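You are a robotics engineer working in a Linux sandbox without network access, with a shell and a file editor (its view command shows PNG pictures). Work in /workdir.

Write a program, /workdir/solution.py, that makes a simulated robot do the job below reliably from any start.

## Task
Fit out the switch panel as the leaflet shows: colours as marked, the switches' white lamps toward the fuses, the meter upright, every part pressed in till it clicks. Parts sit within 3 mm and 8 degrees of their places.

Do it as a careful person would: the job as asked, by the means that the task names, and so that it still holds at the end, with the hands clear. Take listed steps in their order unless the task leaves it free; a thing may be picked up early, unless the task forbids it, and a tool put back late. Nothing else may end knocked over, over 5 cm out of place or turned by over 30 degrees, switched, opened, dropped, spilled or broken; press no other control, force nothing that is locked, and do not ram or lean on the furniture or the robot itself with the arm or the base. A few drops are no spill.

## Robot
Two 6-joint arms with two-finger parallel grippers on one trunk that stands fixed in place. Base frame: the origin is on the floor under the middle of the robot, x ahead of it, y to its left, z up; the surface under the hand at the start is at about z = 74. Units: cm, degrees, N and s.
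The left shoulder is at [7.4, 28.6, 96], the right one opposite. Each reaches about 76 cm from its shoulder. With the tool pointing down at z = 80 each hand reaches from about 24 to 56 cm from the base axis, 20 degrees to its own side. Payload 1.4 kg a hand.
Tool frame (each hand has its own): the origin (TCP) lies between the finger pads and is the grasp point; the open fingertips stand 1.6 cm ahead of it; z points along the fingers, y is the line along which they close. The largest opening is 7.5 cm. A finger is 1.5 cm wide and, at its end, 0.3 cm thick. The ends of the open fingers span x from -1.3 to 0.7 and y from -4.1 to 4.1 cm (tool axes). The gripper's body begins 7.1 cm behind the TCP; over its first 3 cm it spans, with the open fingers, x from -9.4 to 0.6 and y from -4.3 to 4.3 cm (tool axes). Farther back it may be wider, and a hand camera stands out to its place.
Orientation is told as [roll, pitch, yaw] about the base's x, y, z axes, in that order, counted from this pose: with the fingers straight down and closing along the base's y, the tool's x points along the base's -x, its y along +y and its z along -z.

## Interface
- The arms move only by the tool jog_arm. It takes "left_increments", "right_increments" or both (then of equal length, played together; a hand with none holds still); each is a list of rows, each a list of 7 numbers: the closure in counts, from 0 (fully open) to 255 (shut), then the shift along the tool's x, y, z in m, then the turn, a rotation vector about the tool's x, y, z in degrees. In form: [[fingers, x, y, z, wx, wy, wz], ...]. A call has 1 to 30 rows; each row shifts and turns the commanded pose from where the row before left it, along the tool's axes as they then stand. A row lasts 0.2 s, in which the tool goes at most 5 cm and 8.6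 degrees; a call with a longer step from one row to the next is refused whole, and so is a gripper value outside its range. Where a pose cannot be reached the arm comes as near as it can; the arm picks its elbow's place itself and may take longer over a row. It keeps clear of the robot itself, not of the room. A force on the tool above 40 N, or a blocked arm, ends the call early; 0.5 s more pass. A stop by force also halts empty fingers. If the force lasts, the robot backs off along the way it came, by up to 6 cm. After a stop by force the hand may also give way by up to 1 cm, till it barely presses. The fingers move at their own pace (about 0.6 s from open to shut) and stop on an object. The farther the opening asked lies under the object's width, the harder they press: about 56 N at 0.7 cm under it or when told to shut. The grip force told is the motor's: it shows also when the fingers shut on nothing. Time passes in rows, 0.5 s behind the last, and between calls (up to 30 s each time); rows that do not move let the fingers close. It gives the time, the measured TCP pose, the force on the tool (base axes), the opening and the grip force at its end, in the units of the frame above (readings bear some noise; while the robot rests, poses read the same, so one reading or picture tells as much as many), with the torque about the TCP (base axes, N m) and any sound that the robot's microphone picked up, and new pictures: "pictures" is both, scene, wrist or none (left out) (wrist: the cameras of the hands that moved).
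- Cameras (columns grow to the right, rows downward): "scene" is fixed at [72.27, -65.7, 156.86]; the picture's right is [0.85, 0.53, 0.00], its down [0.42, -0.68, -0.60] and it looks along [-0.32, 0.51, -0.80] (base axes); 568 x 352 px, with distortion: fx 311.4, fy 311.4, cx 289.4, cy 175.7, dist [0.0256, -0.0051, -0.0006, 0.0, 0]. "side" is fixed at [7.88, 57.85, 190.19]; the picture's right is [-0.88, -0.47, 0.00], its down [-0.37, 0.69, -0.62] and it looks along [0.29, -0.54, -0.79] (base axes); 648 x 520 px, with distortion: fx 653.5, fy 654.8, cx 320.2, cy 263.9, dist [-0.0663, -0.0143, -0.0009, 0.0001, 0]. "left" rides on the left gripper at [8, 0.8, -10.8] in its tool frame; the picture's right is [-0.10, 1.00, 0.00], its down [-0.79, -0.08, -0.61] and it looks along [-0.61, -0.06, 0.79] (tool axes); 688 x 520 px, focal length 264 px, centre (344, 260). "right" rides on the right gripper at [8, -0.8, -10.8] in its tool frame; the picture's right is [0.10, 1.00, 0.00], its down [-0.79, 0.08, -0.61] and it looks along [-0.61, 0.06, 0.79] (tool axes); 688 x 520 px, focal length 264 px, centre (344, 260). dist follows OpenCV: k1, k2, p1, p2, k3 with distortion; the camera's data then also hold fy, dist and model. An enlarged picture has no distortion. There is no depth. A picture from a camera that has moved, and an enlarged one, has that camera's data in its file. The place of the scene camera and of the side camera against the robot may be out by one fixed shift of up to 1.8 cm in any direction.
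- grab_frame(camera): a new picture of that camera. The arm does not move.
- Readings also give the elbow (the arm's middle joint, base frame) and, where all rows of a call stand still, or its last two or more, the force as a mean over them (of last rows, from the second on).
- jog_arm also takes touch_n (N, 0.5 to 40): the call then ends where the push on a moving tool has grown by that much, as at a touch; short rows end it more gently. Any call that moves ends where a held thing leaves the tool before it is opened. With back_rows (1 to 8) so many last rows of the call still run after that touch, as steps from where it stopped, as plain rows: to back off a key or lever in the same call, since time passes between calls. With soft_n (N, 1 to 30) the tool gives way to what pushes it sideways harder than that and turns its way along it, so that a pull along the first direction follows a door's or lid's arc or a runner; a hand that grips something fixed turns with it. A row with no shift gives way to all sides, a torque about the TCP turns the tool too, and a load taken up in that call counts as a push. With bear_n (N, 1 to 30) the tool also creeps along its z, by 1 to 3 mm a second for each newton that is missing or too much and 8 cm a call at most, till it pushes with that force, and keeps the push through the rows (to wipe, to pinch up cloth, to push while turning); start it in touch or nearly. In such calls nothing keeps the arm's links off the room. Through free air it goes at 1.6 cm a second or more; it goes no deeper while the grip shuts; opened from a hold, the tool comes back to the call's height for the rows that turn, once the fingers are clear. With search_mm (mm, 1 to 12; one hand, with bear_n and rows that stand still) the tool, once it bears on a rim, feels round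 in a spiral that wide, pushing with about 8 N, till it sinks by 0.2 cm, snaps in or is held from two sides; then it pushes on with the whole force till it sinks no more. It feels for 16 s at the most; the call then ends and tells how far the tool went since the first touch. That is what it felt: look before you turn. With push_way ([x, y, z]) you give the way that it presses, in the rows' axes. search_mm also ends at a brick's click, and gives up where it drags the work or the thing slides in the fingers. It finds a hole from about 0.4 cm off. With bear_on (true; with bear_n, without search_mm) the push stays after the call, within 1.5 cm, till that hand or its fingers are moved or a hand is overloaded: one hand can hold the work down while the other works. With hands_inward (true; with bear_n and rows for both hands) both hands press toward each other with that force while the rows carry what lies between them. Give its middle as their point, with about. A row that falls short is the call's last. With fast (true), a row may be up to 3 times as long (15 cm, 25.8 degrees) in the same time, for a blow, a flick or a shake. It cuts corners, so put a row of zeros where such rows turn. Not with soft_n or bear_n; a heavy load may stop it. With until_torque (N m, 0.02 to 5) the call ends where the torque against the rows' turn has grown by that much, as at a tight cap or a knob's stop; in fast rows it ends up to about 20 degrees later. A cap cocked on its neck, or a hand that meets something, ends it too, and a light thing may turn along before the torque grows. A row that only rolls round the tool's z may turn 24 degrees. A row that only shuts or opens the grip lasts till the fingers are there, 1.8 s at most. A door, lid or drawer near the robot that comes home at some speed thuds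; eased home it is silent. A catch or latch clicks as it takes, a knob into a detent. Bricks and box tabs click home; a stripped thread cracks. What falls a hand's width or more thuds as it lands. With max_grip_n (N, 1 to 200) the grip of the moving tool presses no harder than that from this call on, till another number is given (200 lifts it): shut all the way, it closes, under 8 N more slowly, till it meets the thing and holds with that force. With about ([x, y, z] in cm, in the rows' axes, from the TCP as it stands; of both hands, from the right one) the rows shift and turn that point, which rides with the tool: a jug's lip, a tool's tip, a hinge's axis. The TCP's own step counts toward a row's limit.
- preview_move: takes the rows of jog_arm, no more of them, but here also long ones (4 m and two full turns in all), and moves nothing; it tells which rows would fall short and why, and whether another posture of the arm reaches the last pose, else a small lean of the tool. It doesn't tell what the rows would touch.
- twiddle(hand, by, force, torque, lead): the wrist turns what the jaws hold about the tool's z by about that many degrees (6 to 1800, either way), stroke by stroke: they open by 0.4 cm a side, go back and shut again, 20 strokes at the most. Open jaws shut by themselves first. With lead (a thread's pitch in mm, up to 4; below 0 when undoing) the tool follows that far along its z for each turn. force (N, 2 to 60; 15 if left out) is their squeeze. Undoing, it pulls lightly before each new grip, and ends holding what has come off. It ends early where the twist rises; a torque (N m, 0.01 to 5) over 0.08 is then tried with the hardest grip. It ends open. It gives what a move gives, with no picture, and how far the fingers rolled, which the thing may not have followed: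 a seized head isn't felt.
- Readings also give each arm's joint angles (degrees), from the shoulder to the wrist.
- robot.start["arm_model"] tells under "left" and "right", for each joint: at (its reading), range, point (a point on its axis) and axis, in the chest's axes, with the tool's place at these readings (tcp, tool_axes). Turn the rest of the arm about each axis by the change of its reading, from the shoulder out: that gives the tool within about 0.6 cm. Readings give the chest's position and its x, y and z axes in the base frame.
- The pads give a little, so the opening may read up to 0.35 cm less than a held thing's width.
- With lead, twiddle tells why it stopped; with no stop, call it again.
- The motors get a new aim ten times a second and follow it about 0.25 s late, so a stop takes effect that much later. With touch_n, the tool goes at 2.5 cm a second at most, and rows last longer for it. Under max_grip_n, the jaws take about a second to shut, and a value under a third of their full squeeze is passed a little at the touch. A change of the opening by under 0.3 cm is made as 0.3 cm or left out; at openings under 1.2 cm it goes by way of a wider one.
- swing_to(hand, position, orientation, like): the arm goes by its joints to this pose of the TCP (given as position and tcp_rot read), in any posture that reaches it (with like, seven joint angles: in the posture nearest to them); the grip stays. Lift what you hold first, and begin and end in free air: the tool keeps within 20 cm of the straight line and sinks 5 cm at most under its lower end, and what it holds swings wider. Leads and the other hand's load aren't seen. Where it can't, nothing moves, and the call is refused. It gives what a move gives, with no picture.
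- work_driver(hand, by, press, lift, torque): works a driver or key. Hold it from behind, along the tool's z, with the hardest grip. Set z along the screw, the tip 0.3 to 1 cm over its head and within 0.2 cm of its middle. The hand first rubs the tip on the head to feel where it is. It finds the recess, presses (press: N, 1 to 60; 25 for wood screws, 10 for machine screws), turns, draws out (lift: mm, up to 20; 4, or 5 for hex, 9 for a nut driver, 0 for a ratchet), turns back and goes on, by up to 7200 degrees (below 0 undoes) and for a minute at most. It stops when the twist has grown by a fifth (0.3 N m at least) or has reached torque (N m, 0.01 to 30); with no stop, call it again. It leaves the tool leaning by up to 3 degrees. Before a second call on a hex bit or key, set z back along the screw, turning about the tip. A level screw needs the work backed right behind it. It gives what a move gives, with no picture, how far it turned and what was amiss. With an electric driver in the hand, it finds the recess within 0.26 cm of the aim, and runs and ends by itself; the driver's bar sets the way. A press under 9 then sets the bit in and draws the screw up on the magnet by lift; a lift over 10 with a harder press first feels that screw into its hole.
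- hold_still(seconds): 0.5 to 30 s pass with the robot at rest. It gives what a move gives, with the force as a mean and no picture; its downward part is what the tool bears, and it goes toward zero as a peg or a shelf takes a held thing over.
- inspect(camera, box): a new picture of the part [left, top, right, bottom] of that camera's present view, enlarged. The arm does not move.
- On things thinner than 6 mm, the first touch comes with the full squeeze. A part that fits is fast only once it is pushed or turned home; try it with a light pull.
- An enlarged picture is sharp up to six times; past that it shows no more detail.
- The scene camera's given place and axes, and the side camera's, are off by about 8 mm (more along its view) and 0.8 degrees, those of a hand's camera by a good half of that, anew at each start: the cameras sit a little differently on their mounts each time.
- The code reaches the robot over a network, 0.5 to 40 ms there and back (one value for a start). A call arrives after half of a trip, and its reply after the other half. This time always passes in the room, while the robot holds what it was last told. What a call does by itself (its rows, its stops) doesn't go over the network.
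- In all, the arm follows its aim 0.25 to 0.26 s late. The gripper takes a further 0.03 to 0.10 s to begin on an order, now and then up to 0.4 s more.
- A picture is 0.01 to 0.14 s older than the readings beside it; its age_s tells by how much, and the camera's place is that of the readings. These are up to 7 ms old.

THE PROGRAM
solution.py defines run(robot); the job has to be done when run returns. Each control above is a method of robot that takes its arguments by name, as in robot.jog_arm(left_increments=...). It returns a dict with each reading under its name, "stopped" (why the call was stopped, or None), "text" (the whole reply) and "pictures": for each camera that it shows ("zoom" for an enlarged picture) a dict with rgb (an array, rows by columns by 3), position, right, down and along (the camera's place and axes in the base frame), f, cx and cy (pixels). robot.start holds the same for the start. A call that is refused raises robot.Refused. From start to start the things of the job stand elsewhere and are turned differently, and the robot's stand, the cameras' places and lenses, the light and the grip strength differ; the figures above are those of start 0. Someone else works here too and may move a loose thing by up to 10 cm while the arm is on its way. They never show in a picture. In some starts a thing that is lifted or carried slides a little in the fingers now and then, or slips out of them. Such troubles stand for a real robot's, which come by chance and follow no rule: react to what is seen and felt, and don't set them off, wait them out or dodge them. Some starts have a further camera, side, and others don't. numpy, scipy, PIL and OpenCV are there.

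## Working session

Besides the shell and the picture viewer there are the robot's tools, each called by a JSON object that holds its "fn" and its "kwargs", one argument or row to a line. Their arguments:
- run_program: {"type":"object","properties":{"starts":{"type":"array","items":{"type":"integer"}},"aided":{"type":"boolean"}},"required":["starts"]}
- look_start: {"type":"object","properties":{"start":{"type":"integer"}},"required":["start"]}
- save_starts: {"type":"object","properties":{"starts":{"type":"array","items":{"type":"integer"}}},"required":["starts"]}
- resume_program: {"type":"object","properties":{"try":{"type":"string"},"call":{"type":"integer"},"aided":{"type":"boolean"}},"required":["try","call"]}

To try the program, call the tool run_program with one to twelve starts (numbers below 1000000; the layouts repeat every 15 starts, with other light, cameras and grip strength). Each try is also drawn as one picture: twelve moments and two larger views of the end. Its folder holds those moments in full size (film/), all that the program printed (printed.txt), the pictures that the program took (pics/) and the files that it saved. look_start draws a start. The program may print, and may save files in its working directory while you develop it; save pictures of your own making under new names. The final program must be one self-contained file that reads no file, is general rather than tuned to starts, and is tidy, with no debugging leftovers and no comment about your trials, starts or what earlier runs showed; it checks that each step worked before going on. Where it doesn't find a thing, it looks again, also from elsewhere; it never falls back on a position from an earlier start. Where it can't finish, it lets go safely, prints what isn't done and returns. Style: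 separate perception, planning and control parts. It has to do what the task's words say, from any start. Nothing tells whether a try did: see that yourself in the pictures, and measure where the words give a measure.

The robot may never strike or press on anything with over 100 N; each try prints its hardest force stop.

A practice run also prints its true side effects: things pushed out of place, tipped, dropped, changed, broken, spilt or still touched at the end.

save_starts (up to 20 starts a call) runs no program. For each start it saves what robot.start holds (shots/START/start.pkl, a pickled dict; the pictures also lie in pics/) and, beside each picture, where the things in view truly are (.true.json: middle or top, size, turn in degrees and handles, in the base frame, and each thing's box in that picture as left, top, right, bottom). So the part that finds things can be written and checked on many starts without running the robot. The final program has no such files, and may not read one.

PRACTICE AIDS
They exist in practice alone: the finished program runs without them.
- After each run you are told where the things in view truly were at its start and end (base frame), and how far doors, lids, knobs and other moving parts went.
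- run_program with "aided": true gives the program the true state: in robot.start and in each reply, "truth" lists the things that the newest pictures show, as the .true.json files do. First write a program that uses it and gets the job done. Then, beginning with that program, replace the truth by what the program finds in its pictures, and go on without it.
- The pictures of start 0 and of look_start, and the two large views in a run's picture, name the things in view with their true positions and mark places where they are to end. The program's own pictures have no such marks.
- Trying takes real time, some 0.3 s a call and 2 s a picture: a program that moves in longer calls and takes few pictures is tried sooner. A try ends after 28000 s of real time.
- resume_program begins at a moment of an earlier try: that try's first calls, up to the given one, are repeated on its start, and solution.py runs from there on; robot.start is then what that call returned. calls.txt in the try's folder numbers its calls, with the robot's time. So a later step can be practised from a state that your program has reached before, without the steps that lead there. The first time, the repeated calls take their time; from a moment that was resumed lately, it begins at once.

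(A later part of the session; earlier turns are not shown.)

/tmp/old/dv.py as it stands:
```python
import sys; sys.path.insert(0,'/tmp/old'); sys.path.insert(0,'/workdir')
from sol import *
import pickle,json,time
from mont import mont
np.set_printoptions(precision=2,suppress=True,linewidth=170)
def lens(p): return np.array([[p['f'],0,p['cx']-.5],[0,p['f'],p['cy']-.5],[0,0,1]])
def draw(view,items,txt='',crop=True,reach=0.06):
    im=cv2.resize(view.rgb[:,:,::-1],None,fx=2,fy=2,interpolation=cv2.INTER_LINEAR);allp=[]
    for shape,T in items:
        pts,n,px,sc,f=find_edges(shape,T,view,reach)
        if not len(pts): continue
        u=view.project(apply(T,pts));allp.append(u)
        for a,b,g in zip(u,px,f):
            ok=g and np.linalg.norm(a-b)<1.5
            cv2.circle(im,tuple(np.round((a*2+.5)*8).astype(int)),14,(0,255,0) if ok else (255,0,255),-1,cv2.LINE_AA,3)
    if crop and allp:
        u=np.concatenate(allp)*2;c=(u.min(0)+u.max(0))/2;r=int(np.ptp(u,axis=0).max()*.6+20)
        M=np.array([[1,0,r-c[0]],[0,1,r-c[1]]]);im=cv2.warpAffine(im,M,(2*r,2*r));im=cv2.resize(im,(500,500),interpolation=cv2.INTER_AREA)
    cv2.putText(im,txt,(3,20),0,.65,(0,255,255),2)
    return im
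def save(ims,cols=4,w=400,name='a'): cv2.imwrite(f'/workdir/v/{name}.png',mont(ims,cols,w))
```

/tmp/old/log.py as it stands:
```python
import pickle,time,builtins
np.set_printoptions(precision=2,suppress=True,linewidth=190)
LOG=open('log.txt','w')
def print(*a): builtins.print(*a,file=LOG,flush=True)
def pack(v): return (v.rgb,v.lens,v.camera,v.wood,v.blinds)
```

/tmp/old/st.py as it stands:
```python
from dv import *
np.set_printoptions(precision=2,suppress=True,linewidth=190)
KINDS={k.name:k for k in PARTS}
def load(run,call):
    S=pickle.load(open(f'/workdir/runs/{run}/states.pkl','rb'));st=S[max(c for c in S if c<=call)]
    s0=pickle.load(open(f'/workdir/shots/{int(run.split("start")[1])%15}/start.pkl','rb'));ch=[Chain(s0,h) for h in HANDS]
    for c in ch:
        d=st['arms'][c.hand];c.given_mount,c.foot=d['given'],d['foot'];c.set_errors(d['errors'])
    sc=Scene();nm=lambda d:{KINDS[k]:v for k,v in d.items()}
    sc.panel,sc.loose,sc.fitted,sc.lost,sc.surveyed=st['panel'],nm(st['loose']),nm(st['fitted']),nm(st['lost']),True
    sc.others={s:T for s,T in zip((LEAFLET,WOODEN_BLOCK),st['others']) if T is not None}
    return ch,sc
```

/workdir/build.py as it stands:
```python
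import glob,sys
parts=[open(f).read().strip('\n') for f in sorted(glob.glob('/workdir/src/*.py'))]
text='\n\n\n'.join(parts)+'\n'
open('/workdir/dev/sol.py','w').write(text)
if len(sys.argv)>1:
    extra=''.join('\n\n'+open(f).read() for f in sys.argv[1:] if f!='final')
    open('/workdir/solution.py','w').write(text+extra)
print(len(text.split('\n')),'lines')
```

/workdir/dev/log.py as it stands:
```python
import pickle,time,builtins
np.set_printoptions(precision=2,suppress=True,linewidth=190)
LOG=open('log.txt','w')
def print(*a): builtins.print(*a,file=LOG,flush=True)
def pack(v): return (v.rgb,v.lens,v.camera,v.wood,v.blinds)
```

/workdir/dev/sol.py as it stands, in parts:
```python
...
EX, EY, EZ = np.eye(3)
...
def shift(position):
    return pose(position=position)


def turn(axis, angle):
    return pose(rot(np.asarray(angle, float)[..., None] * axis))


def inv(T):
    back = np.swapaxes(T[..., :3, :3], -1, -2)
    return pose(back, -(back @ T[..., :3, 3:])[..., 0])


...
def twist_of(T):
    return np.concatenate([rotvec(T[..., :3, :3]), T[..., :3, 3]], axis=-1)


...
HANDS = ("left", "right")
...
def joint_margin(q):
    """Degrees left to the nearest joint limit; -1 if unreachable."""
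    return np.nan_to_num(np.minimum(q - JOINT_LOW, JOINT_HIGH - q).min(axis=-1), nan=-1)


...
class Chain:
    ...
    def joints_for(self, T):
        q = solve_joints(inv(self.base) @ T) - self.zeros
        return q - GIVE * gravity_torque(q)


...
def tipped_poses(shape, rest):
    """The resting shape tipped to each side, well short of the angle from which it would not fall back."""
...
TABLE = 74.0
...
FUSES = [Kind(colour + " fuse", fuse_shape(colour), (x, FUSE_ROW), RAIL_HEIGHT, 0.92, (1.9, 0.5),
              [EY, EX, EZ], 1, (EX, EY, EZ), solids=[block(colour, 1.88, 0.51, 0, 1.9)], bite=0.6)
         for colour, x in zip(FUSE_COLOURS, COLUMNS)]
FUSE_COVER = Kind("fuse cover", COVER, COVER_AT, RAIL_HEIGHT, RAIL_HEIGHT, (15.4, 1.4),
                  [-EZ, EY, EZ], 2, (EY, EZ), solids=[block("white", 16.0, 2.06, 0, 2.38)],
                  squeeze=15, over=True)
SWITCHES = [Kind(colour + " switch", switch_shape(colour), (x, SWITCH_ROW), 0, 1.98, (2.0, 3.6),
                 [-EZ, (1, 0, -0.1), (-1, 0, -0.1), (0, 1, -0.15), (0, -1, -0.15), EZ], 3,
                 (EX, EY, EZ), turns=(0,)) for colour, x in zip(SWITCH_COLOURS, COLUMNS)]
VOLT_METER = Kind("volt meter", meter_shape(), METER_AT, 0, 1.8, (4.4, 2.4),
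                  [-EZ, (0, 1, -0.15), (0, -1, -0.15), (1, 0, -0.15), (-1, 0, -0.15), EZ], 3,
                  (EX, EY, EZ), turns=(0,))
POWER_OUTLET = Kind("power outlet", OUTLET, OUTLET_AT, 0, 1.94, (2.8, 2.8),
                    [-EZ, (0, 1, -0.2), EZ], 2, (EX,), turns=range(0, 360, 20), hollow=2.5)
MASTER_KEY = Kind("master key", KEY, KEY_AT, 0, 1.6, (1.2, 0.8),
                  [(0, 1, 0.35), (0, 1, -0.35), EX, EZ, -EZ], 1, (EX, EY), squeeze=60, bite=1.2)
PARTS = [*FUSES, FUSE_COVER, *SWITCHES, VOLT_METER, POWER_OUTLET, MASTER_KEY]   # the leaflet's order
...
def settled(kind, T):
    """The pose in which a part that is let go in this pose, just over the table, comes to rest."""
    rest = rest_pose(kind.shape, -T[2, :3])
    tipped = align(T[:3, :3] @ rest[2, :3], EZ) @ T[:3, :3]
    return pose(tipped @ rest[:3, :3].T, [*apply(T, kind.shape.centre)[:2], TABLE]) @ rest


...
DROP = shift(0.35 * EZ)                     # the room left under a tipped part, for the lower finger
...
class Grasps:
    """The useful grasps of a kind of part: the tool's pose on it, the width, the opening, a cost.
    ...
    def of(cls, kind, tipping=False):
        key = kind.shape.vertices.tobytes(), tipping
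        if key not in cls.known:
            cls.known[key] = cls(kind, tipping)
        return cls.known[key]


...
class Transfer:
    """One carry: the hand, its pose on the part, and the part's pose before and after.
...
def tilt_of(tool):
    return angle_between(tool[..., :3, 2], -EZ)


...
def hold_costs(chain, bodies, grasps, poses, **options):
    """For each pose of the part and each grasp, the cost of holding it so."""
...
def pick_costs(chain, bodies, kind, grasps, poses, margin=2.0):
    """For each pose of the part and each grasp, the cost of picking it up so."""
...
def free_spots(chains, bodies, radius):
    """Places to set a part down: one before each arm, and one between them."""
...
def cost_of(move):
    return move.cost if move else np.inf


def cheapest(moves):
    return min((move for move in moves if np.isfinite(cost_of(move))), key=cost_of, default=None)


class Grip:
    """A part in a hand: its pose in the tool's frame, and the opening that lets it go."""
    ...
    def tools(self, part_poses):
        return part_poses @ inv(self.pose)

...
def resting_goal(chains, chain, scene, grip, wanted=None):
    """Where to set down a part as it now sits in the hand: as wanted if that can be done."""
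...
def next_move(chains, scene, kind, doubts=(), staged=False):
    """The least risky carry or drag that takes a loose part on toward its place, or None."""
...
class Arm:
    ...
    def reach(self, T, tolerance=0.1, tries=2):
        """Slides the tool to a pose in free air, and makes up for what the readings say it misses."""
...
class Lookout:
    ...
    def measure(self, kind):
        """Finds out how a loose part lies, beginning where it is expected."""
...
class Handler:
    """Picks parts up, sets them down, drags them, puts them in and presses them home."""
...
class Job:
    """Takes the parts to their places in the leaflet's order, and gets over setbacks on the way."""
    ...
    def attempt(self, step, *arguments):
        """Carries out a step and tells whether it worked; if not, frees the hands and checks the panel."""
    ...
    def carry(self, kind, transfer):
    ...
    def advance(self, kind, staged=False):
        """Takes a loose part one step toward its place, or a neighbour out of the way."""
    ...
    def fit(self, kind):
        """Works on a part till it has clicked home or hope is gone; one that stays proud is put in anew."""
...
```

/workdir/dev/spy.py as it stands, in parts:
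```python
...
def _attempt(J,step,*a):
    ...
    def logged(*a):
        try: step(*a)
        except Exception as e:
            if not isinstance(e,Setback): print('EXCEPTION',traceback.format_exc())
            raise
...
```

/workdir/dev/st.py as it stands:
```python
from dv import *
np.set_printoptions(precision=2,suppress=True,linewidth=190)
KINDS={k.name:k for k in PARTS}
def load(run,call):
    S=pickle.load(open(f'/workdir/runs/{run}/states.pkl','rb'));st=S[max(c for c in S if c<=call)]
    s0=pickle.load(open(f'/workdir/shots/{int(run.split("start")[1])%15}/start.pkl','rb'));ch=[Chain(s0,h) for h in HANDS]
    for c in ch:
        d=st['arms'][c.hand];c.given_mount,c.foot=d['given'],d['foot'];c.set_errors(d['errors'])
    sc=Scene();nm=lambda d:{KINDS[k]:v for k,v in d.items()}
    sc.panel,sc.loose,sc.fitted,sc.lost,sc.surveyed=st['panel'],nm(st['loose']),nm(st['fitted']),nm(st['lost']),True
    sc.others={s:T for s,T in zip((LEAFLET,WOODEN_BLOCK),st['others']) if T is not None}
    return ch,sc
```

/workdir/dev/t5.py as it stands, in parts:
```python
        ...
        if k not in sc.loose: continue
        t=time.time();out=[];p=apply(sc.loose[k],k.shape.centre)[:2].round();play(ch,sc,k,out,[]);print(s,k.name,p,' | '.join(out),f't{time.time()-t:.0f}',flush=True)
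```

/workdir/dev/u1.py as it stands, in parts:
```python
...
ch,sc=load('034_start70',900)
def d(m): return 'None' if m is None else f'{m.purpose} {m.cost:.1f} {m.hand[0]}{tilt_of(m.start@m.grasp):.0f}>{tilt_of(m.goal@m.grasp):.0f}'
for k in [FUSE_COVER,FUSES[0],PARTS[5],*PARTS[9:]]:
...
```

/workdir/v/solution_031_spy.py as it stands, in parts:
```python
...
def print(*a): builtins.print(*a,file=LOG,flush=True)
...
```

```bash
cd /workdir && grep -n "STEP\|Setback\|RESULT" runs/034_start70/log.txt | grep -n -i "cover" | head -40; grep -n "STEP\|Setback\|RESULT" runs/034_start64/log.txt | grep -i "cover" | head -40; cat dev/rp.py | head -30; ls dev/y*.py
```

```text
29:234:[1447s c584 r2313 p175] STEP advance fuse cover
30:247:[1536s c612 r2459 p202] STEP advance fuse cover
32:258:Setback: the fuse cover is not in the hand
33:261:[1595s c636 r2535 p211] STEP advance fuse cover
35:287:Setback: the fuse cover is not in the hand
36:290:[1969s c683 r3281 p532] STEP advance fuse cover
37:301:[2050s c710 r3395 p555] STEP advance fuse cover
38:310:[2106s c731 r3465 p566] STEP advance fuse cover
39:321:[2166s c755 r3545 p579] STEP advance fuse cover
40:330:[2213s c774 r3618 p591] STEP advance fuse cover
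41:341:[2274s c798 r3706 p606] STEP advance fuse cover
42:350:[2323s c817 r3796 p617] STEP advance fuse cover
43:362:[2394s c843 r3924 p636] STEP advance fuse cover
44:371:[2446s c863 r4010 p647] STEP advance fuse cover
45:380:[2492s c881 r4096 p660] STEP advance fuse cover
46:389:[2542s c901 r4179 p671] STEP advance fuse cover
47:398:[2600s c923 r4273 p683] STEP advance fuse cover
48:407:[2647s c942 r4351 p694] STEP advance fuse cover
49:419:[2724s c969 r4462 p717] STEP advance fuse cover
50:428:[2773s c988 r4532 p729] STEP advance fuse cover
51:440:[2849s c1014 r4647 p753] STEP advance fuse cover
52:449:[2899s c1033 r4717 p763] STEP advance fuse cover
53:460:[2955s c1055 r4800 p778] STEP advance fuse cover
54:470:[3014s c1075 r4891 p801] STEP advance fuse cover
55:479:[3072s c1097 r4972 p813] STEP advance fuse cover
56:488:[3121s c1116 r5044 p826] STEP advance fuse cover
57:500:   -> RESULT fuse cover done=False proud=9.00 panel[ 48.48 -14.84] -89.6
314:[2031s c757 r3134 p354] STEP advance fuse cover
321:[2064s c768 r3168 p360] STEP advance fuse cover
328:[2098s c779 r3208 p366] STEP advance fuse cover
334:[2146s c794 r3271 p379] STEP advance fuse cover
345:[2218s c819 r3363 p391] STEP advance fuse cover
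355:[2274s c840 r3436 p406] STEP advance fuse cover
366:[2333s c864 r3507 p418] STEP advance fuse cover
375:[2383s c884 r3574 p428] STEP advance fuse cover
386:[2451s c908 r3687 p452] STEP advance fuse cover
395:[2498s c927 r3767 p461] STEP advance fuse cover
405:[2558s c951 r3863 p474] STEP advance fuse cover
414:[2605s c970 r3943 p484] STEP advance fuse cover
425:[2668s c995 r4041 p497] STEP advance fuse cover
434:[2718s c1015 r4121 p507] STEP advance fuse cover
444:[2777s c1039 r4211 p519] STEP advance fuse cover
453:[2825s c1059 r4287 p528] STEP advance fuse cover
465:[2903s c1087 r4407 p552] STEP advance fuse cover
474:[2949s c1106 r4472 p561] STEP advance fuse cover
484:[3008s c1130 r4541 p573] STEP advance fuse cover
493:[3069s c1151 r4627 p585] STEP advance fuse cover
503:[3130s c1175 r4699 p596] STEP advance fuse cover
512:[3177s c1194 r4758 p605] STEP advance fuse cover
521:[3226s c1214 r4827 p615] STEP advance fuse cover
530:[3273s c1233 r4893 p624] STEP advance fuse cover
539:   -> RESULT fuse cover done=False proud=9.00 panel[51.5   5.84] -88.1
from dv import *
import glob
ST=pickle.load(open('/workdir/shots/0/start.pkl','rb'))
MOUNT={h:Chain(ST,h).mount for h in HANDS}
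KIND={k.name:k for k in PARTS}
def true_panel(n):
    for f in glob.glob(f'/workdir/shots/{n%15}/pics/*scene.true.json')+glob.glob(f'/workdir/shots/{n%15}/*scene.true.json'):
        for t in json.load(open(f)):
            if t['name']=='switch panel' or 'panel' in t['name']:
                return t
def load(run,n,hand='right',opening=3):
    f=glob.glob(f'/workdir/runs/{run}/pics/{n:03d}_*.png')[0];p=json.load(open(f[:-4]+'.json'))
    rgb=cv2.imread(f)[:,:,::-1].copy();cam=pose(np.array([p['right'],p['down'],p['along']]).T,p['position'])
    u,_,vt=np.linalg.svd(cam[:3,:3]);cam[:3,:3]=u@vt
    first=sorted(glob.glob(f'/workdir/runs/{run}/pics/0[01]?_{hand}.png'))[1]
    wood=wood_colour(cv2.imread(first)[:,:,::-1].copy())
    tool=cam@inv(MOUNT[hand])
    return View(rgb,lens(p),cam,wood,hand_blinds(tool,opening)),tool
def fit_panel(v,guess,shape=PANEL):
    rng=np.random.default_rng(0);best=None
    for i in range(25):
        g=about(v.eye,nudge(np.r_[rng.normal(0,2.5,3),rng.normal(0,.6,3)]*(i>0)))@guess
        f=fit_shape(shape,g,[v],[6,6,6,3,3,3],(1.5,1,.7,.4,.25,.15,.08,.06))
        if best is None or f.share*min(f.count,200)>best.share*min(best.count,200): best=f
    return best
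def levelled_view(v,P,P0):
    "the view moved so that the fitted panel P lies at P0"
    M=P0@inv(P);return View(v.rgb,v.lens,M@v.camera,v.wood,[moved_planes(M,b) for b in v.blinds])
def panel_of(n):
    for t in json.load(open(f'/workdir/shots/{n%15}/pics/000_scene.true.json'))['things']:
dev/y1.py
dev/y10.py
dev/y11.py
dev/y2.py
dev/y3.py
dev/y4.py
dev/y5.py
dev/y9.py
```

```bash
cd /workdir/dev && (timeout 550 python3 t5.py 0 3 > /tmp/t5a.txt 2>&1 &) ; cat > u4.py <<'EOF'
from st import *
ch,sc=load('034_start70',900)
def d(m): return 'None' if m is None else f'{m.purpose} {m.cost:.1f} {m.hand[0]}{tilt_of(m.start@m.grasp):.0f}>{tilt_of(m.goal@m.grasp):.0f}'
for k,i in [(FUSE_COVER,1),(FUSE_COVER,2),(POWER_OUTLET,2),(VOLT_METER,5),(PARTS[5],5),(PARTS[5],3),(MASTER_KEY,3),(MASTER_KEY,4),(FUSES[0],2)]:
    r=k.rests[i]
    s=copy.copy(sc);s.loose=dict(sc.loose);s.fitted={o:o.seat for o in PARTS[:PARTS.index(k)]}
    for o in s.fitted: s.loose.pop(o,None)
    s.loose.pop(FUSE_COVER,None)
    s.loose[k]=shift([40,-38,TABLE])@turn(EZ,20)@r
    out=[]
    for n in range(6):
        t=time.time();m=next_move(ch,s,k)
        if m is None: out.append('NONE');break
        if isinstance(m,Touch): s.loose[k]=shift(m.way)@s.loose[k];out.append('drag');continue
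        out.append(d(m)+f' t{time.time()-t:.0f}')
        if m.purpose=='fit': break
        c=ch[HANDS.index(m.hand)];s.loose.pop(k)
        g=Grip(k,inv(m.grasp),m.width,m.opening)
        goal=resting_goal(ch,c,s,g,m.goal)
        if goal is None: out.append('NOGOAL');break
        tool=g.tools(goal)
        out.append(f'dev{twist_of(inv(m.goal)@goal).round(1)} ty{tool[2,1]:.2f} back m{joint_margin(c.joints_for(tool@shift(-2.5*EZ))):.0f}')
        s.loose[k]=settled(k,goal);out.append(f'{s.loose[k][2,:3].round(1)}')
    print(k.name,i,' | '.join(out),flush=True)
EOF
timeout 550 python3 u4.py; cat /tmp/t5a.txt
```

```text
fuse cover 1 fetch 2.5 r10>10 t25 | dev[-0.  0. -0.  0.  0.  0.] ty0.07 back m46 | [ 0. -1.  0.] | turn 2.2 r6>65 t30 | dev[ 0.  0. -6.  0.  0. -0.] ty0.91 back m39 | [-0.  0.  1.] | fit 0.3 r0>0 t3
fuse cover 2 fetch 2.5 r9>9 t5 | dev[ 0.  0. -0.  0. -0.  0.] ty-0.04 back m47 | [-0.  0. -1.] | turn 2.7 r6>61 t18 | dev[-0.  -0.  -0.   0.   0.3  0.2] ty-0.87 back m33 | [ 0. -1. -0.] | turn 2.5 l30>76 t10 | dev[ 0.   0.  -0.  -0.2  0.  -0.3] ty0.87 back m35 | [-0. -0.  1.] | fit 0.3 r0>0 t3
power outlet 2 fetch 2.5 r2>2 t7 | dev[ 0.  0. -0.  0.  0.  0.] ty-0.04 back m52 | [-0. -0. -1.] | turn 2.6 r39>33 t10 | dev[ 0.   0.  -0.  -0.   0.3  0.1] ty-0.04 back m24 | [ 0.1 -1.  -0. ] | fit 2.2 r39>51 t1
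volt meter 5 fetch 2.5 r2>2 t12 | dev[ 0. -0.  0.  0.  0.  0.] ty0.03 back m51 | [-0.  0. -1.] | turn 2.3 r36>33 t24 | dev[ 0.   0.  -0.   0.   0.3  0.1] ty-0.00 back m30 | [-0. -1. -0.] | turn 1.9 r36>54 t2 | dev[-0.  0.  0.  0.  0.  0.] ty-0.00 back m24 | [0. 0. 1.] | fit 0.0 r12>12 t2
yellow switch 5 turn 4.0 r57>39 t14 | dev[ 0. -0.  0. -0.  0. -0.] ty0.00 back m33 | [1.  0.  0.1] | turn 1.8 r36>48 t3 | dev[ 0. -0. -0.  0.  0.  0.] ty0.00 back m30 | [0. 0. 1.] | fit 0.0 r12>12 t3
yellow switch 3 turn 1.8 r39>42 t3 | dev[0. 0. 0. 0. 0. 0.] ty-0.00 back m42 | [0. 0. 1.] | fit 0.0 r12>12 t3
master key 3 turn 1.7 r42>28 t5 | dev[-0.  0.  0.  0.  0.  0.] ty-0.00 back m49 | [ 0.  -0.9 -0.3] | fit 0.0 r38>72 t1
master key 4 fit 0.0 r0>0 t1
orange fuse 2 turn 3.8 r54>36 t5 | dev[0. 0. 0. 0. 0. 0.] ty-0.00 back m47 | [ 0. -1.  0.] | fit 0.0 r33>57 t1
== 0 [ 48.5 -10. ]
0 orange fuse [ 61. -15.] turn r24>24 c3.0 | fit r33>57 c0.0 t10
0 red fuse [ 67. -45.] turn r42>42 c4.2 | fit r33>57 c0.1 t2
0 blue fuse [ 48. -32.] turn r0>0 c2.2 | fit r33>57 c0.1 t2
0 yellow fuse [ 29. -27.] turn r6>6 c2.2 | fit r33>57 c0.0 t2
0 fuse cover [66. 18.] fetch l19>19 c3.8 | turn l6>6 c0.9 | fit r12>12 c0.0 t33
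0 yellow switch [40. 20.] turn l6>6 c2.7 | turn l36>48 c1.8 | fit l12>12 c0.0 t21
0 blue switch [34. -2.] turn r51>33 c1.9 | fit r12>12 c0.1 t7
0 green switch [50. 25.] turn l30>54 c2.6 | fit r6>6 c0.0 t7
0 red switch [63.  1.] turn l42>42 c3.6 | turn l36>48 c1.8 | fit r3>3 c0.0 t10
0 volt meter [ 36. -39.] fit r6>6 c0.1 t9
0 power outlet [ 47. -46.] fit r3>3 c0.0 t4
0 master key [ 54. -32.] fetch r18>18 c4.1 g0.6 | fit r38>72 c0.5 t7
== 3 [ 48.5 -10. ]
3 orange fuse [ 70. -35.] turn r39>39 c3.8 | fit r33>57 c0.0 t2
3 red fuse [63. -9.] turn r33>33 c3.7 | fit r33>57 c0.0 t1
3 blue fuse [ 51. -38.] turn r3>3 c2.1 | fit r33>57 c0.0 t2
3 yellow fuse [ 64. -33.] turn r27>27 c3.1 | fit r33>57 c0.0 t2
3 fuse cover [62.  2.] fit l42>42 c1.6 t3
3 yellow switch [35. 12.] turn l6>6 c2.7 | turn l36>48 c1.8 | fit l12>12 c0.0 t10
3 blue switch [49. 17.] turn l36>48 c2.2 | fit r9>9 c0.0 t7
3 green switch [45. 30.] turn l36>48 c1.8 | fit r6>6 c0.0 t7
3 red switch [57. 16.] turn l11>11 c2.8 | turn l36>48 c1.8 | fit r3>3 c0.0 t10
3 volt meter [ 44. -50.] fit r12>12 c0.0 t2
3 power outlet [ 40. -31.] fit r3>3 c0.0 t1
3 master key [ 65. -26.] turn r28>28 c1.7 | fit l38>72 c0.0 t1
```

```bash
cd /workdir && cat > dev/y12.py <<'EOF'
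# probe: parts are laid on bad rests, and entries of dark parts are spoiled, to practise recovery
CAP=1300
import zlib
def rank_of(k,T): return int(np.argmax([((T@k.turns)[:,2,:3]@r[2,:3]).max() for r in k.rests]))
def lay_transfer(chains,scene,kind,index):
    starts,bodies=scene.loose[kind]@kind.turns,scene.bodies(without=kind)
    spots,out=free_spots(chains,bodies,kind.shape.radius+1),[]
    poses=[kind.rests[index]]+[DROP@T for T in tipped_poses(kind.shape,kind.rests[index])]
    goals=np.array([shift(s)@turn(EZ,y)@T for s in spots for T in poses for y in range(0,360,30)])
    for grasps in (Grasps.of(kind),Grasps.of(kind,True)):
        for chain in chains:
            picks=pick_costs(chain,bodies,kind,grasps,starts);puts=hold_costs(chain,bodies,grasps,goals,margin=6)
            totals=picks.min(axis=0)+puts.min(axis=0);k=totals.argmin()
            out.append(Transfer('turn',chain.hand,grasps,k,starts[picks[:,k].argmin()],goals[puts[:,k].argmin()],totals[k]))
    return cheapest(out)
def lay(J,kind,index):
    J.lookout.measure(kind)
    if rank_of(kind,J.scene.loose[kind])==index: raise StopIteration
    m=lay_transfer(J.chains,J.scene,kind,index)
    if cost_of(m)>6:
        side=1 if not kind is MASTER_KEY else 2
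        m=cheapest([m,lay_transfer(J.chains,J.scene,kind,side) if rank_of(kind,J.scene.loose[kind])!=side else None])
    if cost_of(m)>6: return J.advance(kind,True)
    J.carry(kind,m)
_enter=Handler.enter;SPOILED=set();RNG=[]
def _bad(s,arm,mouth,way):
    k=arm.grip.kind;r=RNG[0]
    if k in SPOILED or not k.dark: return _enter(s,arm,mouth,way)
    SPOILED.add(k);a=r.uniform(0,6.28);d=r.uniform(.4,1.3);off=(d*np.cos(a),d*np.sin(a))
    print('   SPOIL',k.name,off)
    arm.reach(arm.grip.tools(mouth@shift([*off,0])@shift(.3*EZ)@way.slant))
    return .6
Handler.enter=_bad
def _work(J):
    any(J.attempt(J.survey) for _ in range(3))
    a=J.arms['left'];r=np.random.default_rng(zlib.crc32(str(a.robot.start['right_position']).encode()+str(a.wood).encode()));RNG.append(r)
    other=[(SWITCHES[r.integers(4)],5),(VOLT_METER,5),(POWER_OUTLET,2)][r.integers(3)]
    for k,i in [(FUSE_COVER,1+(r.random()<.35)),other]:
        print('LAY',k.name,i)
        try:
            for _ in range(5): J.attempt(lay,J,k,i)
        except StopIteration: print('LAID')
        J.fit(k)
    for k in (VOLT_METER,POWER_OUTLET):
        if k not in J.done: J.fit(k)
    J.attempt(J.lookout.park)
    return []
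Job.work=_work
EOF
python3 - <<'EOF'
import re
s=open('/workdir/dev/spy.py').read()
s=s.replace("if not isinstance(e,Setback): print","if not isinstance(e,(Setback,StopIteration)): print")
open('/workdir/dev/spy.py','w').write(s)
EOF
python3 build.py dev/log.py dev/spy.py dev/y12.py && cd dev && cat > u5.py <<'EOF'
from st import *
src=open('y12.py').read();exec(src[:src.index('def lay(J')])
ch,sc=load('034_start70',250)
def d(m): return 'None' if m is None else f'{m.purpose} {m.cost:.1f} {m.hand[0]}{tilt_of(m.start@m.grasp):.0f}>{tilt_of(m.goal@m.grasp):.0f}'
for k,i0,i in [(FUSE_COVER,0,1),(FUSE_COVER,1,2),(FUSE_COVER,0,2),(POWER_OUTLET,1,2),(VOLT_METER,1,5),(PARTS[5],1,5)]:
    s=copy.copy(sc);s.loose={k:shift([36,-26,TABLE])@k.rests[i0]}
    t=time.time();print(k.name,i0,i,d(lay_transfer(ch,s,k,i)),time.time()-t,flush=True)
EOF
python3 u5.py
```

```text
2879 lines
fuse cover 0 1 turn 1.1 r0>62 31.006187915802002
fuse cover 1 2 turn 1.5 r0>66 3.3310344219207764
fuse cover 0 2 None 3.4805550575256348
power outlet 1 2 turn 1.0 r36>36 7.295987606048584
volt meter 1 5 turn 0.7 r33>38 15.302788019180298
yellow switch 1 5 turn 1.0 r33>46 22.215891122817993
```

{"fn": "run_program", "kwargs": {
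  "starts": [1,2,3,5,6,8,9,10]
}}

```text
start 1: the program ran to its end; ended at 1891 s after 666 calls; force stops 0; side effects: none; picture: runs/035_start1/film.png
truly, at the start (base frame, cm): yellow panel switch middle [47.5, 15.1, 75.2], turned 51.0 degrees; orange panel fuse middle [36.5, -11.0, 74.2], turned 10.0 degrees; blue panel switch middle [37.4, 2.5, 75.2], turned 81.0 degrees; red panel fuse middle [64.9, -16.9, 74.2], turned -58.0 degrees; green panel switch middle [42.1, 24.2, 75.2], turned -38.0 degrees; blue panel fuse middle [45.9, -32.1, 74.2], turned -36.0 degrees; red panel switch middle [29.5, 6.5, 75.2], turned -37.0 degrees; yellow panel fuse middle [66.7, -36.5, 74.2], turned 110.0 degrees; volt meter middle [42.1, -47.9, 75.4], turned 43.0 degrees; round power outlet middle [48.9, -38.5, 75.5], turned -109.0 degrees; master key middle [37.9, -27.4, 74.9], turned -133.0 degrees; fuse cover middle [62.8, 5.5, 75.2], turned -110.0 degrees; switch panel middle [48.5, -10.0, 76.4], turned -90.0 degrees; fuse block middle [57.5, -36.2, 74.8], turned -90.0 degrees; panel leaflet middle [78.5, -11.2, 87.3], turned -92.0 degrees
truly, at the end (base frame, cm): yellow panel switch middle [47.5, 15.1, 75.2], turned 51.0 degrees; orange panel fuse middle [36.5, -11.0, 74.2], turned 10.0 degrees; blue panel switch middle [37.4, 2.5, 75.2], turned 81.0 degrees; red panel fuse middle [64.9, -16.9, 74.2], turned -58.0 degrees; green panel switch middle [42.1, 24.2, 75.2], turned -38.0 degrees; blue panel fuse middle [45.9, -32.1, 74.2], turned -36.0 degrees; red panel switch middle [29.5, 6.5, 75.2], turned -37.0 degrees; yellow panel fuse middle [66.7, -36.5, 74.2], turned 110.0 degrees; volt meter middle [52.0, -18.8, 77.4], turned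 -90.0 degrees; round power outlet middle [46.4, -20.6, 77.3], turned 179.0 degrees; master key middle [37.9, -27.4, 74.9], turned -133.0 degrees; fuse cover middle [52.5, -5.5, 79.0], turned -90.0 degrees

start 2: the program ran to its end; ended at 2019 s after 725 calls; force stops 0; side effects: none; picture: runs/035_start2/film.png
truly, at the start (base frame, cm): yellow panel switch middle [56.7, 5.5, 75.2], turned -40.0 degrees; orange panel fuse middle [48.7, -61.4, 74.2], turned -22.0 degrees; blue panel switch middle [48.2, 4.8, 75.2], turned 83.0 degrees; red panel fuse middle [28.9, -30.5, 74.2], turned 55.0 degrees; green panel switch middle [65.3, -11.8, 75.2], turned 14.0 degrees; blue panel fuse middle [67.0, -17.6, 74.2], turned -96.0 degrees; red panel switch middle [55.2, 18.1, 75.2], turned -148.0 degrees; yellow panel fuse middle [34.0, -41.6, 74.2], turned 137.0 degrees; volt meter middle [40.0, -56.1, 75.4], turned 45.0 degrees; round power outlet middle [48.5, -38.7, 75.5], turned -19.0 degrees; master key middle [62.1, -25.3, 74.9], turned 123.0 degrees; fuse cover middle [63.2, 0.7, 75.2], turned -98.0 degrees; switch panel middle [48.5, -15.0, 76.4], turned -90.0 degrees; fuse block middle [57.5, -41.2, 74.8], turned -90.0 degrees
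truly, at the end (base frame, cm): yellow panel switch middle [46.5, -4.5, 77.5], turned -90.0 degrees; orange panel fuse middle [48.7, -61.4, 74.2], turned -22.0 degrees; blue panel switch middle [48.2, 4.8, 75.2], turned 83.0 degrees; red panel fuse middle [28.9, -30.5, 74.2], turned 55.0 degrees; green panel switch middle [65.3, -11.8, 75.2], turned 14.0 degrees; blue panel fuse middle [67.0, -17.6, 74.2], turned -96.0 degrees; red panel switch middle [55.2, 18.1, 75.2], turned -148.0 degrees; yellow panel fuse middle [34.0, -41.6, 74.2], turned 137.0 degrees; volt meter middle [51.9, -23.8, 77.4], turned -90.0 degrees; round power outlet middle [46.3, -25.6, 77.3], turned 105.0 degrees; master key middle [62.1, -25.3, 74.9], turned 123.0 degrees; fuse cover middle [52.4, -10.5, 79.0], turned -91.0 degrees

start 3: the program ran to its end; ended at 1785 s after 611 calls; force stops 0; side effects: none; picture: runs/035_start3/film.png
truly, at the start (base frame, cm): yellow panel switch middle [34.9, 12.3, 75.2], turned 144.0 degrees; orange panel fuse middle [69.6, -35.0, 74.2], turned -89.0 degrees; blue panel switch middle [49.2, 17.3, 75.2], turned 105.0 degrees; red panel fuse middle [63.4, -8.9, 74.2], turned 88.0 degrees; green panel switch middle [45.3, 30.1, 75.2], turned -91.0 degrees; blue panel fuse middle [51.3, -38.0, 74.2], turned -151.0 degrees; red panel switch middle [57.1, 16.5, 75.2], turned -46.0 degrees; yellow panel fuse middle [63.9, -32.8, 74.2], turned -15.0 degrees; volt meter middle [44.0, -49.8, 75.4], turned -115.0 degrees; round power outlet middle [40.3, -31.0, 75.5], turned 128.0 degrees; master key middle [65.3, -25.7, 74.9], turned -114.0 degrees; fuse cover middle [62.2, 2.0, 75.2], turned 116.0 degrees; switch panel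 middle [48.5, -10.0, 76.4], turned -90.0 degrees; fuse block middle [57.5, -36.2, 74.8], turned -90.0 degrees
truly, at the end (base frame, cm): yellow panel switch middle [34.9, 12.3, 75.2], turned 144.0 degrees; orange panel fuse middle [69.6, -35.0, 74.2], turned -89.0 degrees; blue panel switch middle [49.2, 17.3, 75.2], turned 105.0 degrees; red panel fuse middle [63.4, -8.9, 74.2], turned 88.0 degrees; green panel switch middle [45.3, 30.1, 75.2], turned -91.0 degrees; blue panel fuse middle [51.3, -38.0, 74.2], turned -151.0 degrees; red panel switch middle [57.1, 16.5, 75.2], turned -46.0 degrees; yellow panel fuse middle [63.9, -32.8, 74.2], turned -15.0 degrees; volt meter middle [52.1, -18.8, 77.4], turned -90.0 degrees; round power outlet middle [46.5, -20.6, 77.3], turned 99.0 degrees; master key middle [65.3, -25.7, 74.9], turned -114.0 degrees; fuse cover middle [52.5, -5.5, 79.0], turned 90.0 degrees

start 5: the program ran to its end; ended at 1720 s after 604 calls; force stops 1, the hardest at 40 N; side effects: none; picture: runs/035_start5/film.png
truly, at the start (base frame, cm): yellow panel switch middle [36.2, 30.2, 75.2], turned -84.0 degrees; orange panel fuse middle [36.8, -14.9, 74.2], turned 42.0 degrees; blue panel switch middle [47.4, 36.1, 75.2], turned -45.0 degrees; red panel fuse middle [57.1, 13.3, 74.2], turned -82.0 degrees; green panel switch middle [62.1, 24.6, 75.2], turned 60.0 degrees; blue panel fuse middle [35.5, 11.5, 74.2], turned 28.0 degrees; red panel switch middle [62.4, 11.7, 75.2], turned 146.0 degrees; yellow panel fuse middle [77.2, -15.2, 74.2], turned -108.0 degrees; volt meter middle [32.8, -3.5, 75.4], turned -125.0 degrees; round power outlet middle [43.9, -29.1, 75.5], turned -79.0 degrees; master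 key middle [61.4, -1.8, 74.9], turned -55.0 degrees; fuse cover middle [60.5, 44.0, 75.2], turned 119.0 degrees; switch panel middle [48.5, 10.0, 76.4], turned -90.0 degrees
truly, at the end (base frame, cm): yellow panel switch middle [36.2, 30.2, 75.2], turned -84.0 degrees; orange panel fuse middle [36.8, -14.9, 74.2], turned 42.0 degrees; blue panel switch middle [47.4, 36.1, 75.2], turned -45.0 degrees; red panel fuse middle [57.1, 13.3, 74.2], turned -82.0 degrees; green panel switch middle [62.1, 24.6, 75.2], turned 60.0 degrees; blue panel fuse middle [35.5, 11.5, 74.2], turned 28.0 degrees; red panel switch middle [62.4, 11.7, 75.2], turned 146.0 degrees; yellow panel fuse middle [77.2, -15.2, 74.2], turned -108.0 degrees; volt meter middle [52.1, 1.2, 77.4], turned -90.0 degrees; round power outlet middle [46.5, -0.6, 77.3], turned 72.0 degrees; master key middle [61.4, -1.8, 74.9], turned -55.0 degrees; fuse cover middle [52.5, 14.5, 79.0], turned 90.0 degrees

start 6: the program ran to its end; ended at 1586 s after 577 calls; force stops 0; side effects: none; picture: runs/035_start6/film.png
truly, at the start (base frame, cm): yellow panel switch middle [62.1, 14.5, 75.2], turned 10.0 degrees; orange panel fuse middle [64.2, -14.5, 74.2], turned -45.0 degrees; blue panel switch middle [36.2, 9.5, 75.2], turned 144.0 degrees; red panel fuse middle [37.8, -39.9, 74.2], turned 127.0 degrees; green panel switch middle [63.8, -25.5, 75.2], turned 142.0 degrees; blue panel fuse middle [65.0, -44.1, 74.2], turned 6.0 degrees; red panel switch middle [52.5, 9.7, 75.2], turned -30.0 degrees; yellow panel fuse middle [69.1, -56.1, 74.2], turned -154.0 degrees; volt meter middle [33.0, -26.1, 75.4], turned 143.0 degrees; round power outlet middle [49.1, -52.5,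 75.5], turned -15.0 degrees; master key middle [36.5, -46.8, 74.9], turned -25.0 degrees; fuse cover middle [62.2, -1.7, 75.2], turned -102.0 degrees; switch panel middle [48.5, -15.0, 76.4], turned -90.0 degrees; fuse block middle [57.5, -41.2, 74.8], turned -90.0 degrees
truly, at the end (base frame, cm): yellow panel switch middle [62.1, 14.5, 75.2], turned 10.0 degrees; orange panel fuse middle [64.2, -14.5, 74.2], turned -45.0 degrees; blue panel switch middle [36.2, 9.5, 75.2], turned 144.0 degrees; red panel fuse middle [37.8, -39.9, 74.2], turned 127.0 degrees; green panel switch middle [63.8, -25.5, 75.2], turned 142.0 degrees; blue panel fuse middle [65.0, -44.1, 74.2], turned 6.0 degrees; red panel switch middle [52.5, 9.7, 75.2], turned -30.0 degrees; yellow panel fuse middle [69.1, -56.1, 74.2], turned -154.0 degrees; volt meter middle [52.0, -23.9, 77.4], turned -90.0 degrees; round power outlet middle [46.4, -25.6, 77.3], turned 146.0 degrees; master key middle [36.5, -46.8, 74.9], turned -25.0 degrees; fuse cover middle [52.4, -10.6, 79.0], turned 90.0 degrees; fuse block middle [57.5, -41.2, 74.8], turned -90.0 degrees

start 8: the program ran to its end; ended at 2603 s after 877 calls; force stops 0; side effects: panel outlet on the floor; picture: runs/035_start8/film.png
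truly, at the start (base frame, cm): yellow panel switch middle [54.7, 16.7, 75.2], turned -10.0 degrees; orange panel fuse middle [67.0, -18.0, 74.2], turned -142.0 degrees; blue panel switch middle [49.8, 7.1, 75.2], turned 44.0 degrees; red panel fuse middle [43.2, -37.6, 74.2], turned -180.0 degrees; green panel switch middle [42.5, 20.5, 75.2], turned -76.0 degrees; blue panel fuse middle [49.0, -52.6, 74.2], turned 49.0 degrees; red panel switch middle [39.1, 4.0, 75.2], turned -42.0 degrees; yellow panel fuse middle [62.5, -36.1, 74.2], turned 93.0 degrees; volt meter middle [62.4, -3.2, 75.4], turned -34.0 degrees; round power outlet middle [48.2, -38.1, 75.5], turned 71.0 degrees; master key middle [27.8, -25.1, 74.9], turned -29.0 degrees; fuse cover middle [62.1, 12.4, 75.2], turned -97.0 degrees; switch panel middle [48.5, -15.0, 76.4], turned -90.0 degrees; fuse block middle [57.5, -41.2, 74.8], turned -90.0 degrees
truly, at the end (base frame, cm): yellow panel switch middle [54.7, 16.7, 75.2], turned -10.0 degrees; orange panel fuse middle [67.0, -18.0, 74.2], turned -142.0 degrees; blue panel switch middle [49.8, 7.1, 75.2], turned 44.0 degrees; red panel fuse middle [43.2, -37.6, 74.2], turned -180.0 degrees; green panel switch middle [42.5, 20.5, 75.2], turned -76.0 degrees; blue panel fuse middle [49.0, -52.6, 74.2], turned 49.0 degrees; red panel switch middle [39.1, 4.0, 75.2], turned -42.0 degrees; yellow panel fuse middle [62.5, -36.1, 74.2], turned 93.0 degrees; volt meter middle [51.9, -23.8, 77.4], turned -90.0 degrees; round power outlet middle [16.8, -141.8, 1.7], turned -122.0 degrees; master key middle [27.8, -25.1, 74.9], turned -29.0 degrees; fuse cover middle [52.4, -10.5, 79.0], turned -90.0 degrees

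start 9: the program ran to its end; ended at 1502 s after 565 calls; force stops 1, the hardest at 40 N; side effects: none; picture: runs/035_start9/film.png
truly, at the start (base frame, cm): yellow panel switch middle [41.5, 6.9, 75.2], turned -94.0 degrees; orange panel fuse middle [67.0, -14.8, 74.2], turned -77.0 degrees; blue panel switch middle [57.7, 19.4, 75.2], turned -82.0 degrees; red panel fuse middle [62.0, -30.5, 74.2], turned -58.0 degrees; green panel switch middle [39.3, 17.0, 75.2], turned 68.0 degrees; blue panel fuse middle [65.4, -19.0, 74.2], turned -104.0 degrees; red panel switch middle [74.5, 5.9, 75.2], turned 106.0 degrees; yellow panel fuse middle [37.4, -25.2, 74.2], turned 17.0 degrees; volt meter middle [35.8, -44.3, 75.4], turned -71.0 degrees; round power outlet middle [39.8, -37.1, 75.5], turned 72.0 degrees; master key middle [52.1, -47.2, 75.1], turned 37.0 degrees; fuse cover middle [58.7, 5.7, 75.2], turned -21.0 degrees; switch panel middle [48.5, -15.0, 76.4], turned -90.0 degrees; fuse block middle [55.9, -45.4, 74.8], turned -82.0 degrees
truly, at the end (base frame, cm): yellow panel switch middle [41.5, 6.9, 75.2], turned -94.0 degrees; orange panel fuse middle [67.0, -14.8, 74.2], turned -77.0 degrees; blue panel switch middle [57.7, 19.4, 75.2], turned -82.0 degrees; red panel fuse middle [62.0, -30.5, 74.2], turned -58.0 degrees; green panel switch middle [39.3, 17.0, 75.2], turned 68.0 degrees; blue panel fuse middle [65.4, -19.0, 74.2], turned -104.0 degrees; red panel switch middle [74.5, 5.9, 75.2], turned 106.0 degrees; yellow panel fuse middle [37.4, -25.2, 74.2], turned 17.0 degrees; volt meter middle [51.8, -23.8, 77.4], turned -91.0 degrees; round power outlet middle [46.2, -25.6, 77.3], turned -156.0 degrees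; master key middle [52.1, -47.2, 75.1], turned 37.0 degrees; fuse cover middle [52.4, -10.6, 79.0], turned -91.0 degrees

start 10: the program ran to its end; ended at 1387 s after 515 calls; force stops 0; side effects: none; picture: runs/035_start10/film.png
truly, at the start (base frame, cm): yellow panel switch middle [46.9, 4.5, 75.2], turned -31.0 degrees; orange panel fuse middle [76.6, -38.5, 74.2], turned 4.0 degrees; blue panel switch middle [64.0, -16.1, 75.2], turned -42.0 degrees; red panel fuse middle [67.9, -40.9, 74.2], turned -119.0 degrees; green panel switch middle [63.7, -9.0, 75.2], turned -31.0 degrees; blue panel fuse middle [61.5, -23.7, 74.2], turned -165.0 degrees; red panel switch middle [40.8, 21.1, 75.2], turned 117.0 degrees; yellow panel fuse middle [32.7, -24.4, 74.2], turned -83.0 degrees; volt meter middle [41.6, -52.4, 75.4], turned 156.0 degrees; round power outlet middle [42.6, -59.4, 75.5], turned 20.0 degrees; master key middle [44.0, -39.3, 74.9], turned -36.0 degrees; fuse cover middle [65.5, 15.0, 75.2], turned -163.0 degrees; switch panel middle [48.5, -15.0, 76.4], turned -90.0 degrees; fuse block middle [57.5, -41.2, 74.8], turned -90.0 degrees
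truly, at the end (base frame, cm): yellow panel switch middle [46.9, 4.5, 75.2], turned -31.0 degrees; orange panel fuse middle [76.6, -38.5, 74.2], turned 4.0 degrees; blue panel switch middle [64.0, -16.1, 75.2], turned -42.0 degrees; red panel fuse middle [67.9, -40.9, 74.2], turned -119.0 degrees; green panel switch middle [63.7, -9.0, 75.2], turned -31.0 degrees; blue panel fuse middle [61.5, -23.7, 74.2], turned -165.0 degrees; red panel switch middle [40.8, 21.1, 75.2], turned 117.0 degrees; yellow panel fuse middle [32.7, -24.4, 74.2], turned -83.0 degrees; volt meter middle [52.1, -23.8, 77.4], turned -90.0 degrees; round power outlet middle [46.5, -25.6, 77.3], turned 17.0 degrees; master key middle [44.0, -39.3, 74.9], turned -36.0 degrees; fuse cover middle [52.5, -10.5, 79.0], turned 90.0 degrees
```

```bash
cd /workdir; for s in 1 2 3 5 6 9 10; do echo == $s; grep "LAY\|LAID\|Setback\|RESULT\|SPOIL\|EXCEPTION\|TEXT.*\(stop\|N\)" runs/035_start$s/log.txt | grep -v snap | cut -c1-130; done
```

```text
== 1
LAY fuse cover 2
Setback: the fuse cover is not in the hand
Setback: the fingers do not get round the fuse cover
   TEXT ['stopped in row 13 (right hand): the held thing left the tool; the commanded pose is now the measured one']
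Setback: stopped in row 13 (right hand): the held thing left the tool; the commanded pose is now the measured one
Setback: the fuse cover is not in the hand
Setback: the fingers do not get round the fuse cover
   -> RESULT fuse cover done=True proud=0.00 panel[ 49.08 -10.02] -90.4
LAY power outlet 2
LAID
   SPOIL power outlet (np.float64(0.39271784434533885), np.float64(0.4296287191839735))
Setback: the power outlet does not stand in its place
   -> RESULT power outlet done=True proud=0.00 panel[ 49.03 -10.1 ] -90.5
   SPOIL volt meter (np.float64(0.8016407684093605), np.float64(0.9408378483516335))
Setback: the volt meter does not stand in its place
   -> RESULT volt meter done=True proud=0.00 panel[ 49.02 -10.1 ] -90.7
== 2
LAY fuse cover 2
LAID
Setback: the fuse cover does not stand in its place
   -> RESULT fuse cover done=True proud=0.00 panel[ 48.17 -15.58] -90.4
LAY yellow switch 5
LAID
   -> RESULT yellow switch done=True proud=0.00 panel[ 48.16 -15.54] -90.4
   SPOIL volt meter (np.float64(0.44382387611608254), np.float64(-0.879210477888841))
   TEXT ['stopped in row 4 (right hand): the arm was blocked (hand on something outside); the commanded pose is now the measured o
Setback: the volt meter does not stand in its place
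   -> RESULT volt meter done=True proud=0.00 panel[ 48.11 -15.57] -90.9
   SPOIL power outlet (np.float64(0.5241021164136511), np.float64(1.0372348326725302))
Setback: the power outlet does not stand in its place
   -> RESULT power outlet done=True proud=0.00 panel[ 48.08 -15.55] -90.8
== 3
LAY fuse cover 1
LAID
   -> RESULT fuse cover done=True proud=0.00 panel[ 49.36 -10.7 ] -90.6
LAY volt meter 5
LAID
Setback: the jaws have caught the volt meter by an edge
Setback: the jaws have caught the volt meter by an edge
Setback: the jaws have caught the volt meter by an edge
Setback: the volt meter is not where it was
Setback: the volt meter is not where it was
   SPOIL volt meter (np.float64(-0.22923574661199836), np.float64(-1.2232471648994143))
Setback: the volt meter does not stand in its place
   -> RESULT volt meter done=True proud=0.00 panel[ 48.99 -10.75] -90.6
   SPOIL power outlet (np.float64(-0.3935407948122114), np.float64(0.3644033653042307))
Setback: the power outlet does not stand in its place
   -> RESULT power outlet done=True proud=0.00 panel[ 49.12 -10.78] -90.7
== 5
LAY fuse cover 2
Setback: a pose is out of reach
Setback: the fingers do not get round the fuse cover
   TEXT ['stopped in row 12 (right hand): the held thing left the tool; the commanded pose is now the measured one']
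Setback: stopped in row 12 (right hand): the held thing left the tool; the commanded pose is now the measured one
Setback: the fuse cover is not in the hand
   -> RESULT fuse cover done=True proud=0.00 panel[47.52  9.79] -90.2
LAY volt meter 5
LAID
Setback: the jaws have caught the volt meter by an edge
Setback: the jaws have caught the volt meter by an edge
Setback: the jaws have caught the volt meter by an edge
   SPOIL volt meter (np.float64(-0.3088869383370702), np.float64(1.051591122379407))
Setback: the volt meter does not stand in its place
   TEXT ['stopped in row 28 (left hand): the held thing left the tool; the commanded pose is now the measured one']
Setback: stopped in row 28 (left hand): the held thing left the tool; the commanded pose is now the measured one
Setback: the volt meter is not in the hand
Setback: the volt meter is not in the hand
   -> RESULT volt meter done=True proud=0.00 panel[47.5   9.83] -90.1
   SPOIL power outlet (np.float64(-0.7812614820985578), np.float64(-0.04668320650219971))
Setback: the power outlet does not stand in its place
   -> RESULT power outlet done=True proud=0.00 panel[47.43  9.75] -90.2
== 6
LAY fuse cover 2
LAID
   -> RESULT fuse cover done=True proud=0.00 panel[ 47.46 -14.61] -89.8
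LAY volt meter 5
LAID
   SPOIL volt meter (np.float64(-0.2598328245381474), np.float64(1.0759976434864722))
Setback: the volt meter does not stand in its place
   -> RESULT volt meter done=True proud=0.00 panel[ 47.21 -14.66] -90.1
   SPOIL power outlet (np.float64(-0.8528747167956603), np.float64(-0.0760804027999718))
Setback: the power outlet does not stand in its place
   -> RESULT power outlet done=True proud=0.00 panel[ 47.16 -14.69] -90.1
== 9
LAY fuse cover 1
LAID
   -> RESULT fuse cover done=True proud=0.00 panel[ 49.09 -15.39] -90.2
LAY volt meter 5
LAID
Setback: the jaws have caught the volt meter by an edge
   SPOIL volt meter (np.float64(0.6345728491801036), np.float64(-0.6134957251950037))
   TEXT ['stopped in row 4 (right hand): the arm was blocked (hand on something outside); the commanded pose is now the measured o
Setback: the volt meter does not stand in its place
   -> RESULT volt meter done=True proud=0.00 panel[ 48.98 -15.43] -90.9
   SPOIL power outlet (np.float64(0.5481843828757715), np.float64(0.760527976332057))
Setback: the power outlet does not stand in its place
   -> RESULT power outlet done=True proud=0.00 panel[ 49.   -15.45] -91.0
== 10
LAY fuse cover 1
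LAID
   -> RESULT fuse cover done=True proud=0.00 panel[ 48.44 -14.81] -89.7
LAY volt meter 5
LAID
Setback: the jaws have caught the volt meter by an edge
   SPOIL volt meter (np.float64(-0.29911010485826), np.float64(-0.5935499791375045))
Setback: the volt meter does not stand in its place
   -> RESULT volt meter done=True proud=0.00 panel[ 48.46 -14.79] -89.7
   SPOIL power outlet (np.float64(-0.8276501608458773), np.float64(-0.3435818764999719))
Setback: the power outlet does not stand in its place
   -> RESULT power outlet done=True proud=0.00 panel[ 48.47 -14.88] -89.8
```

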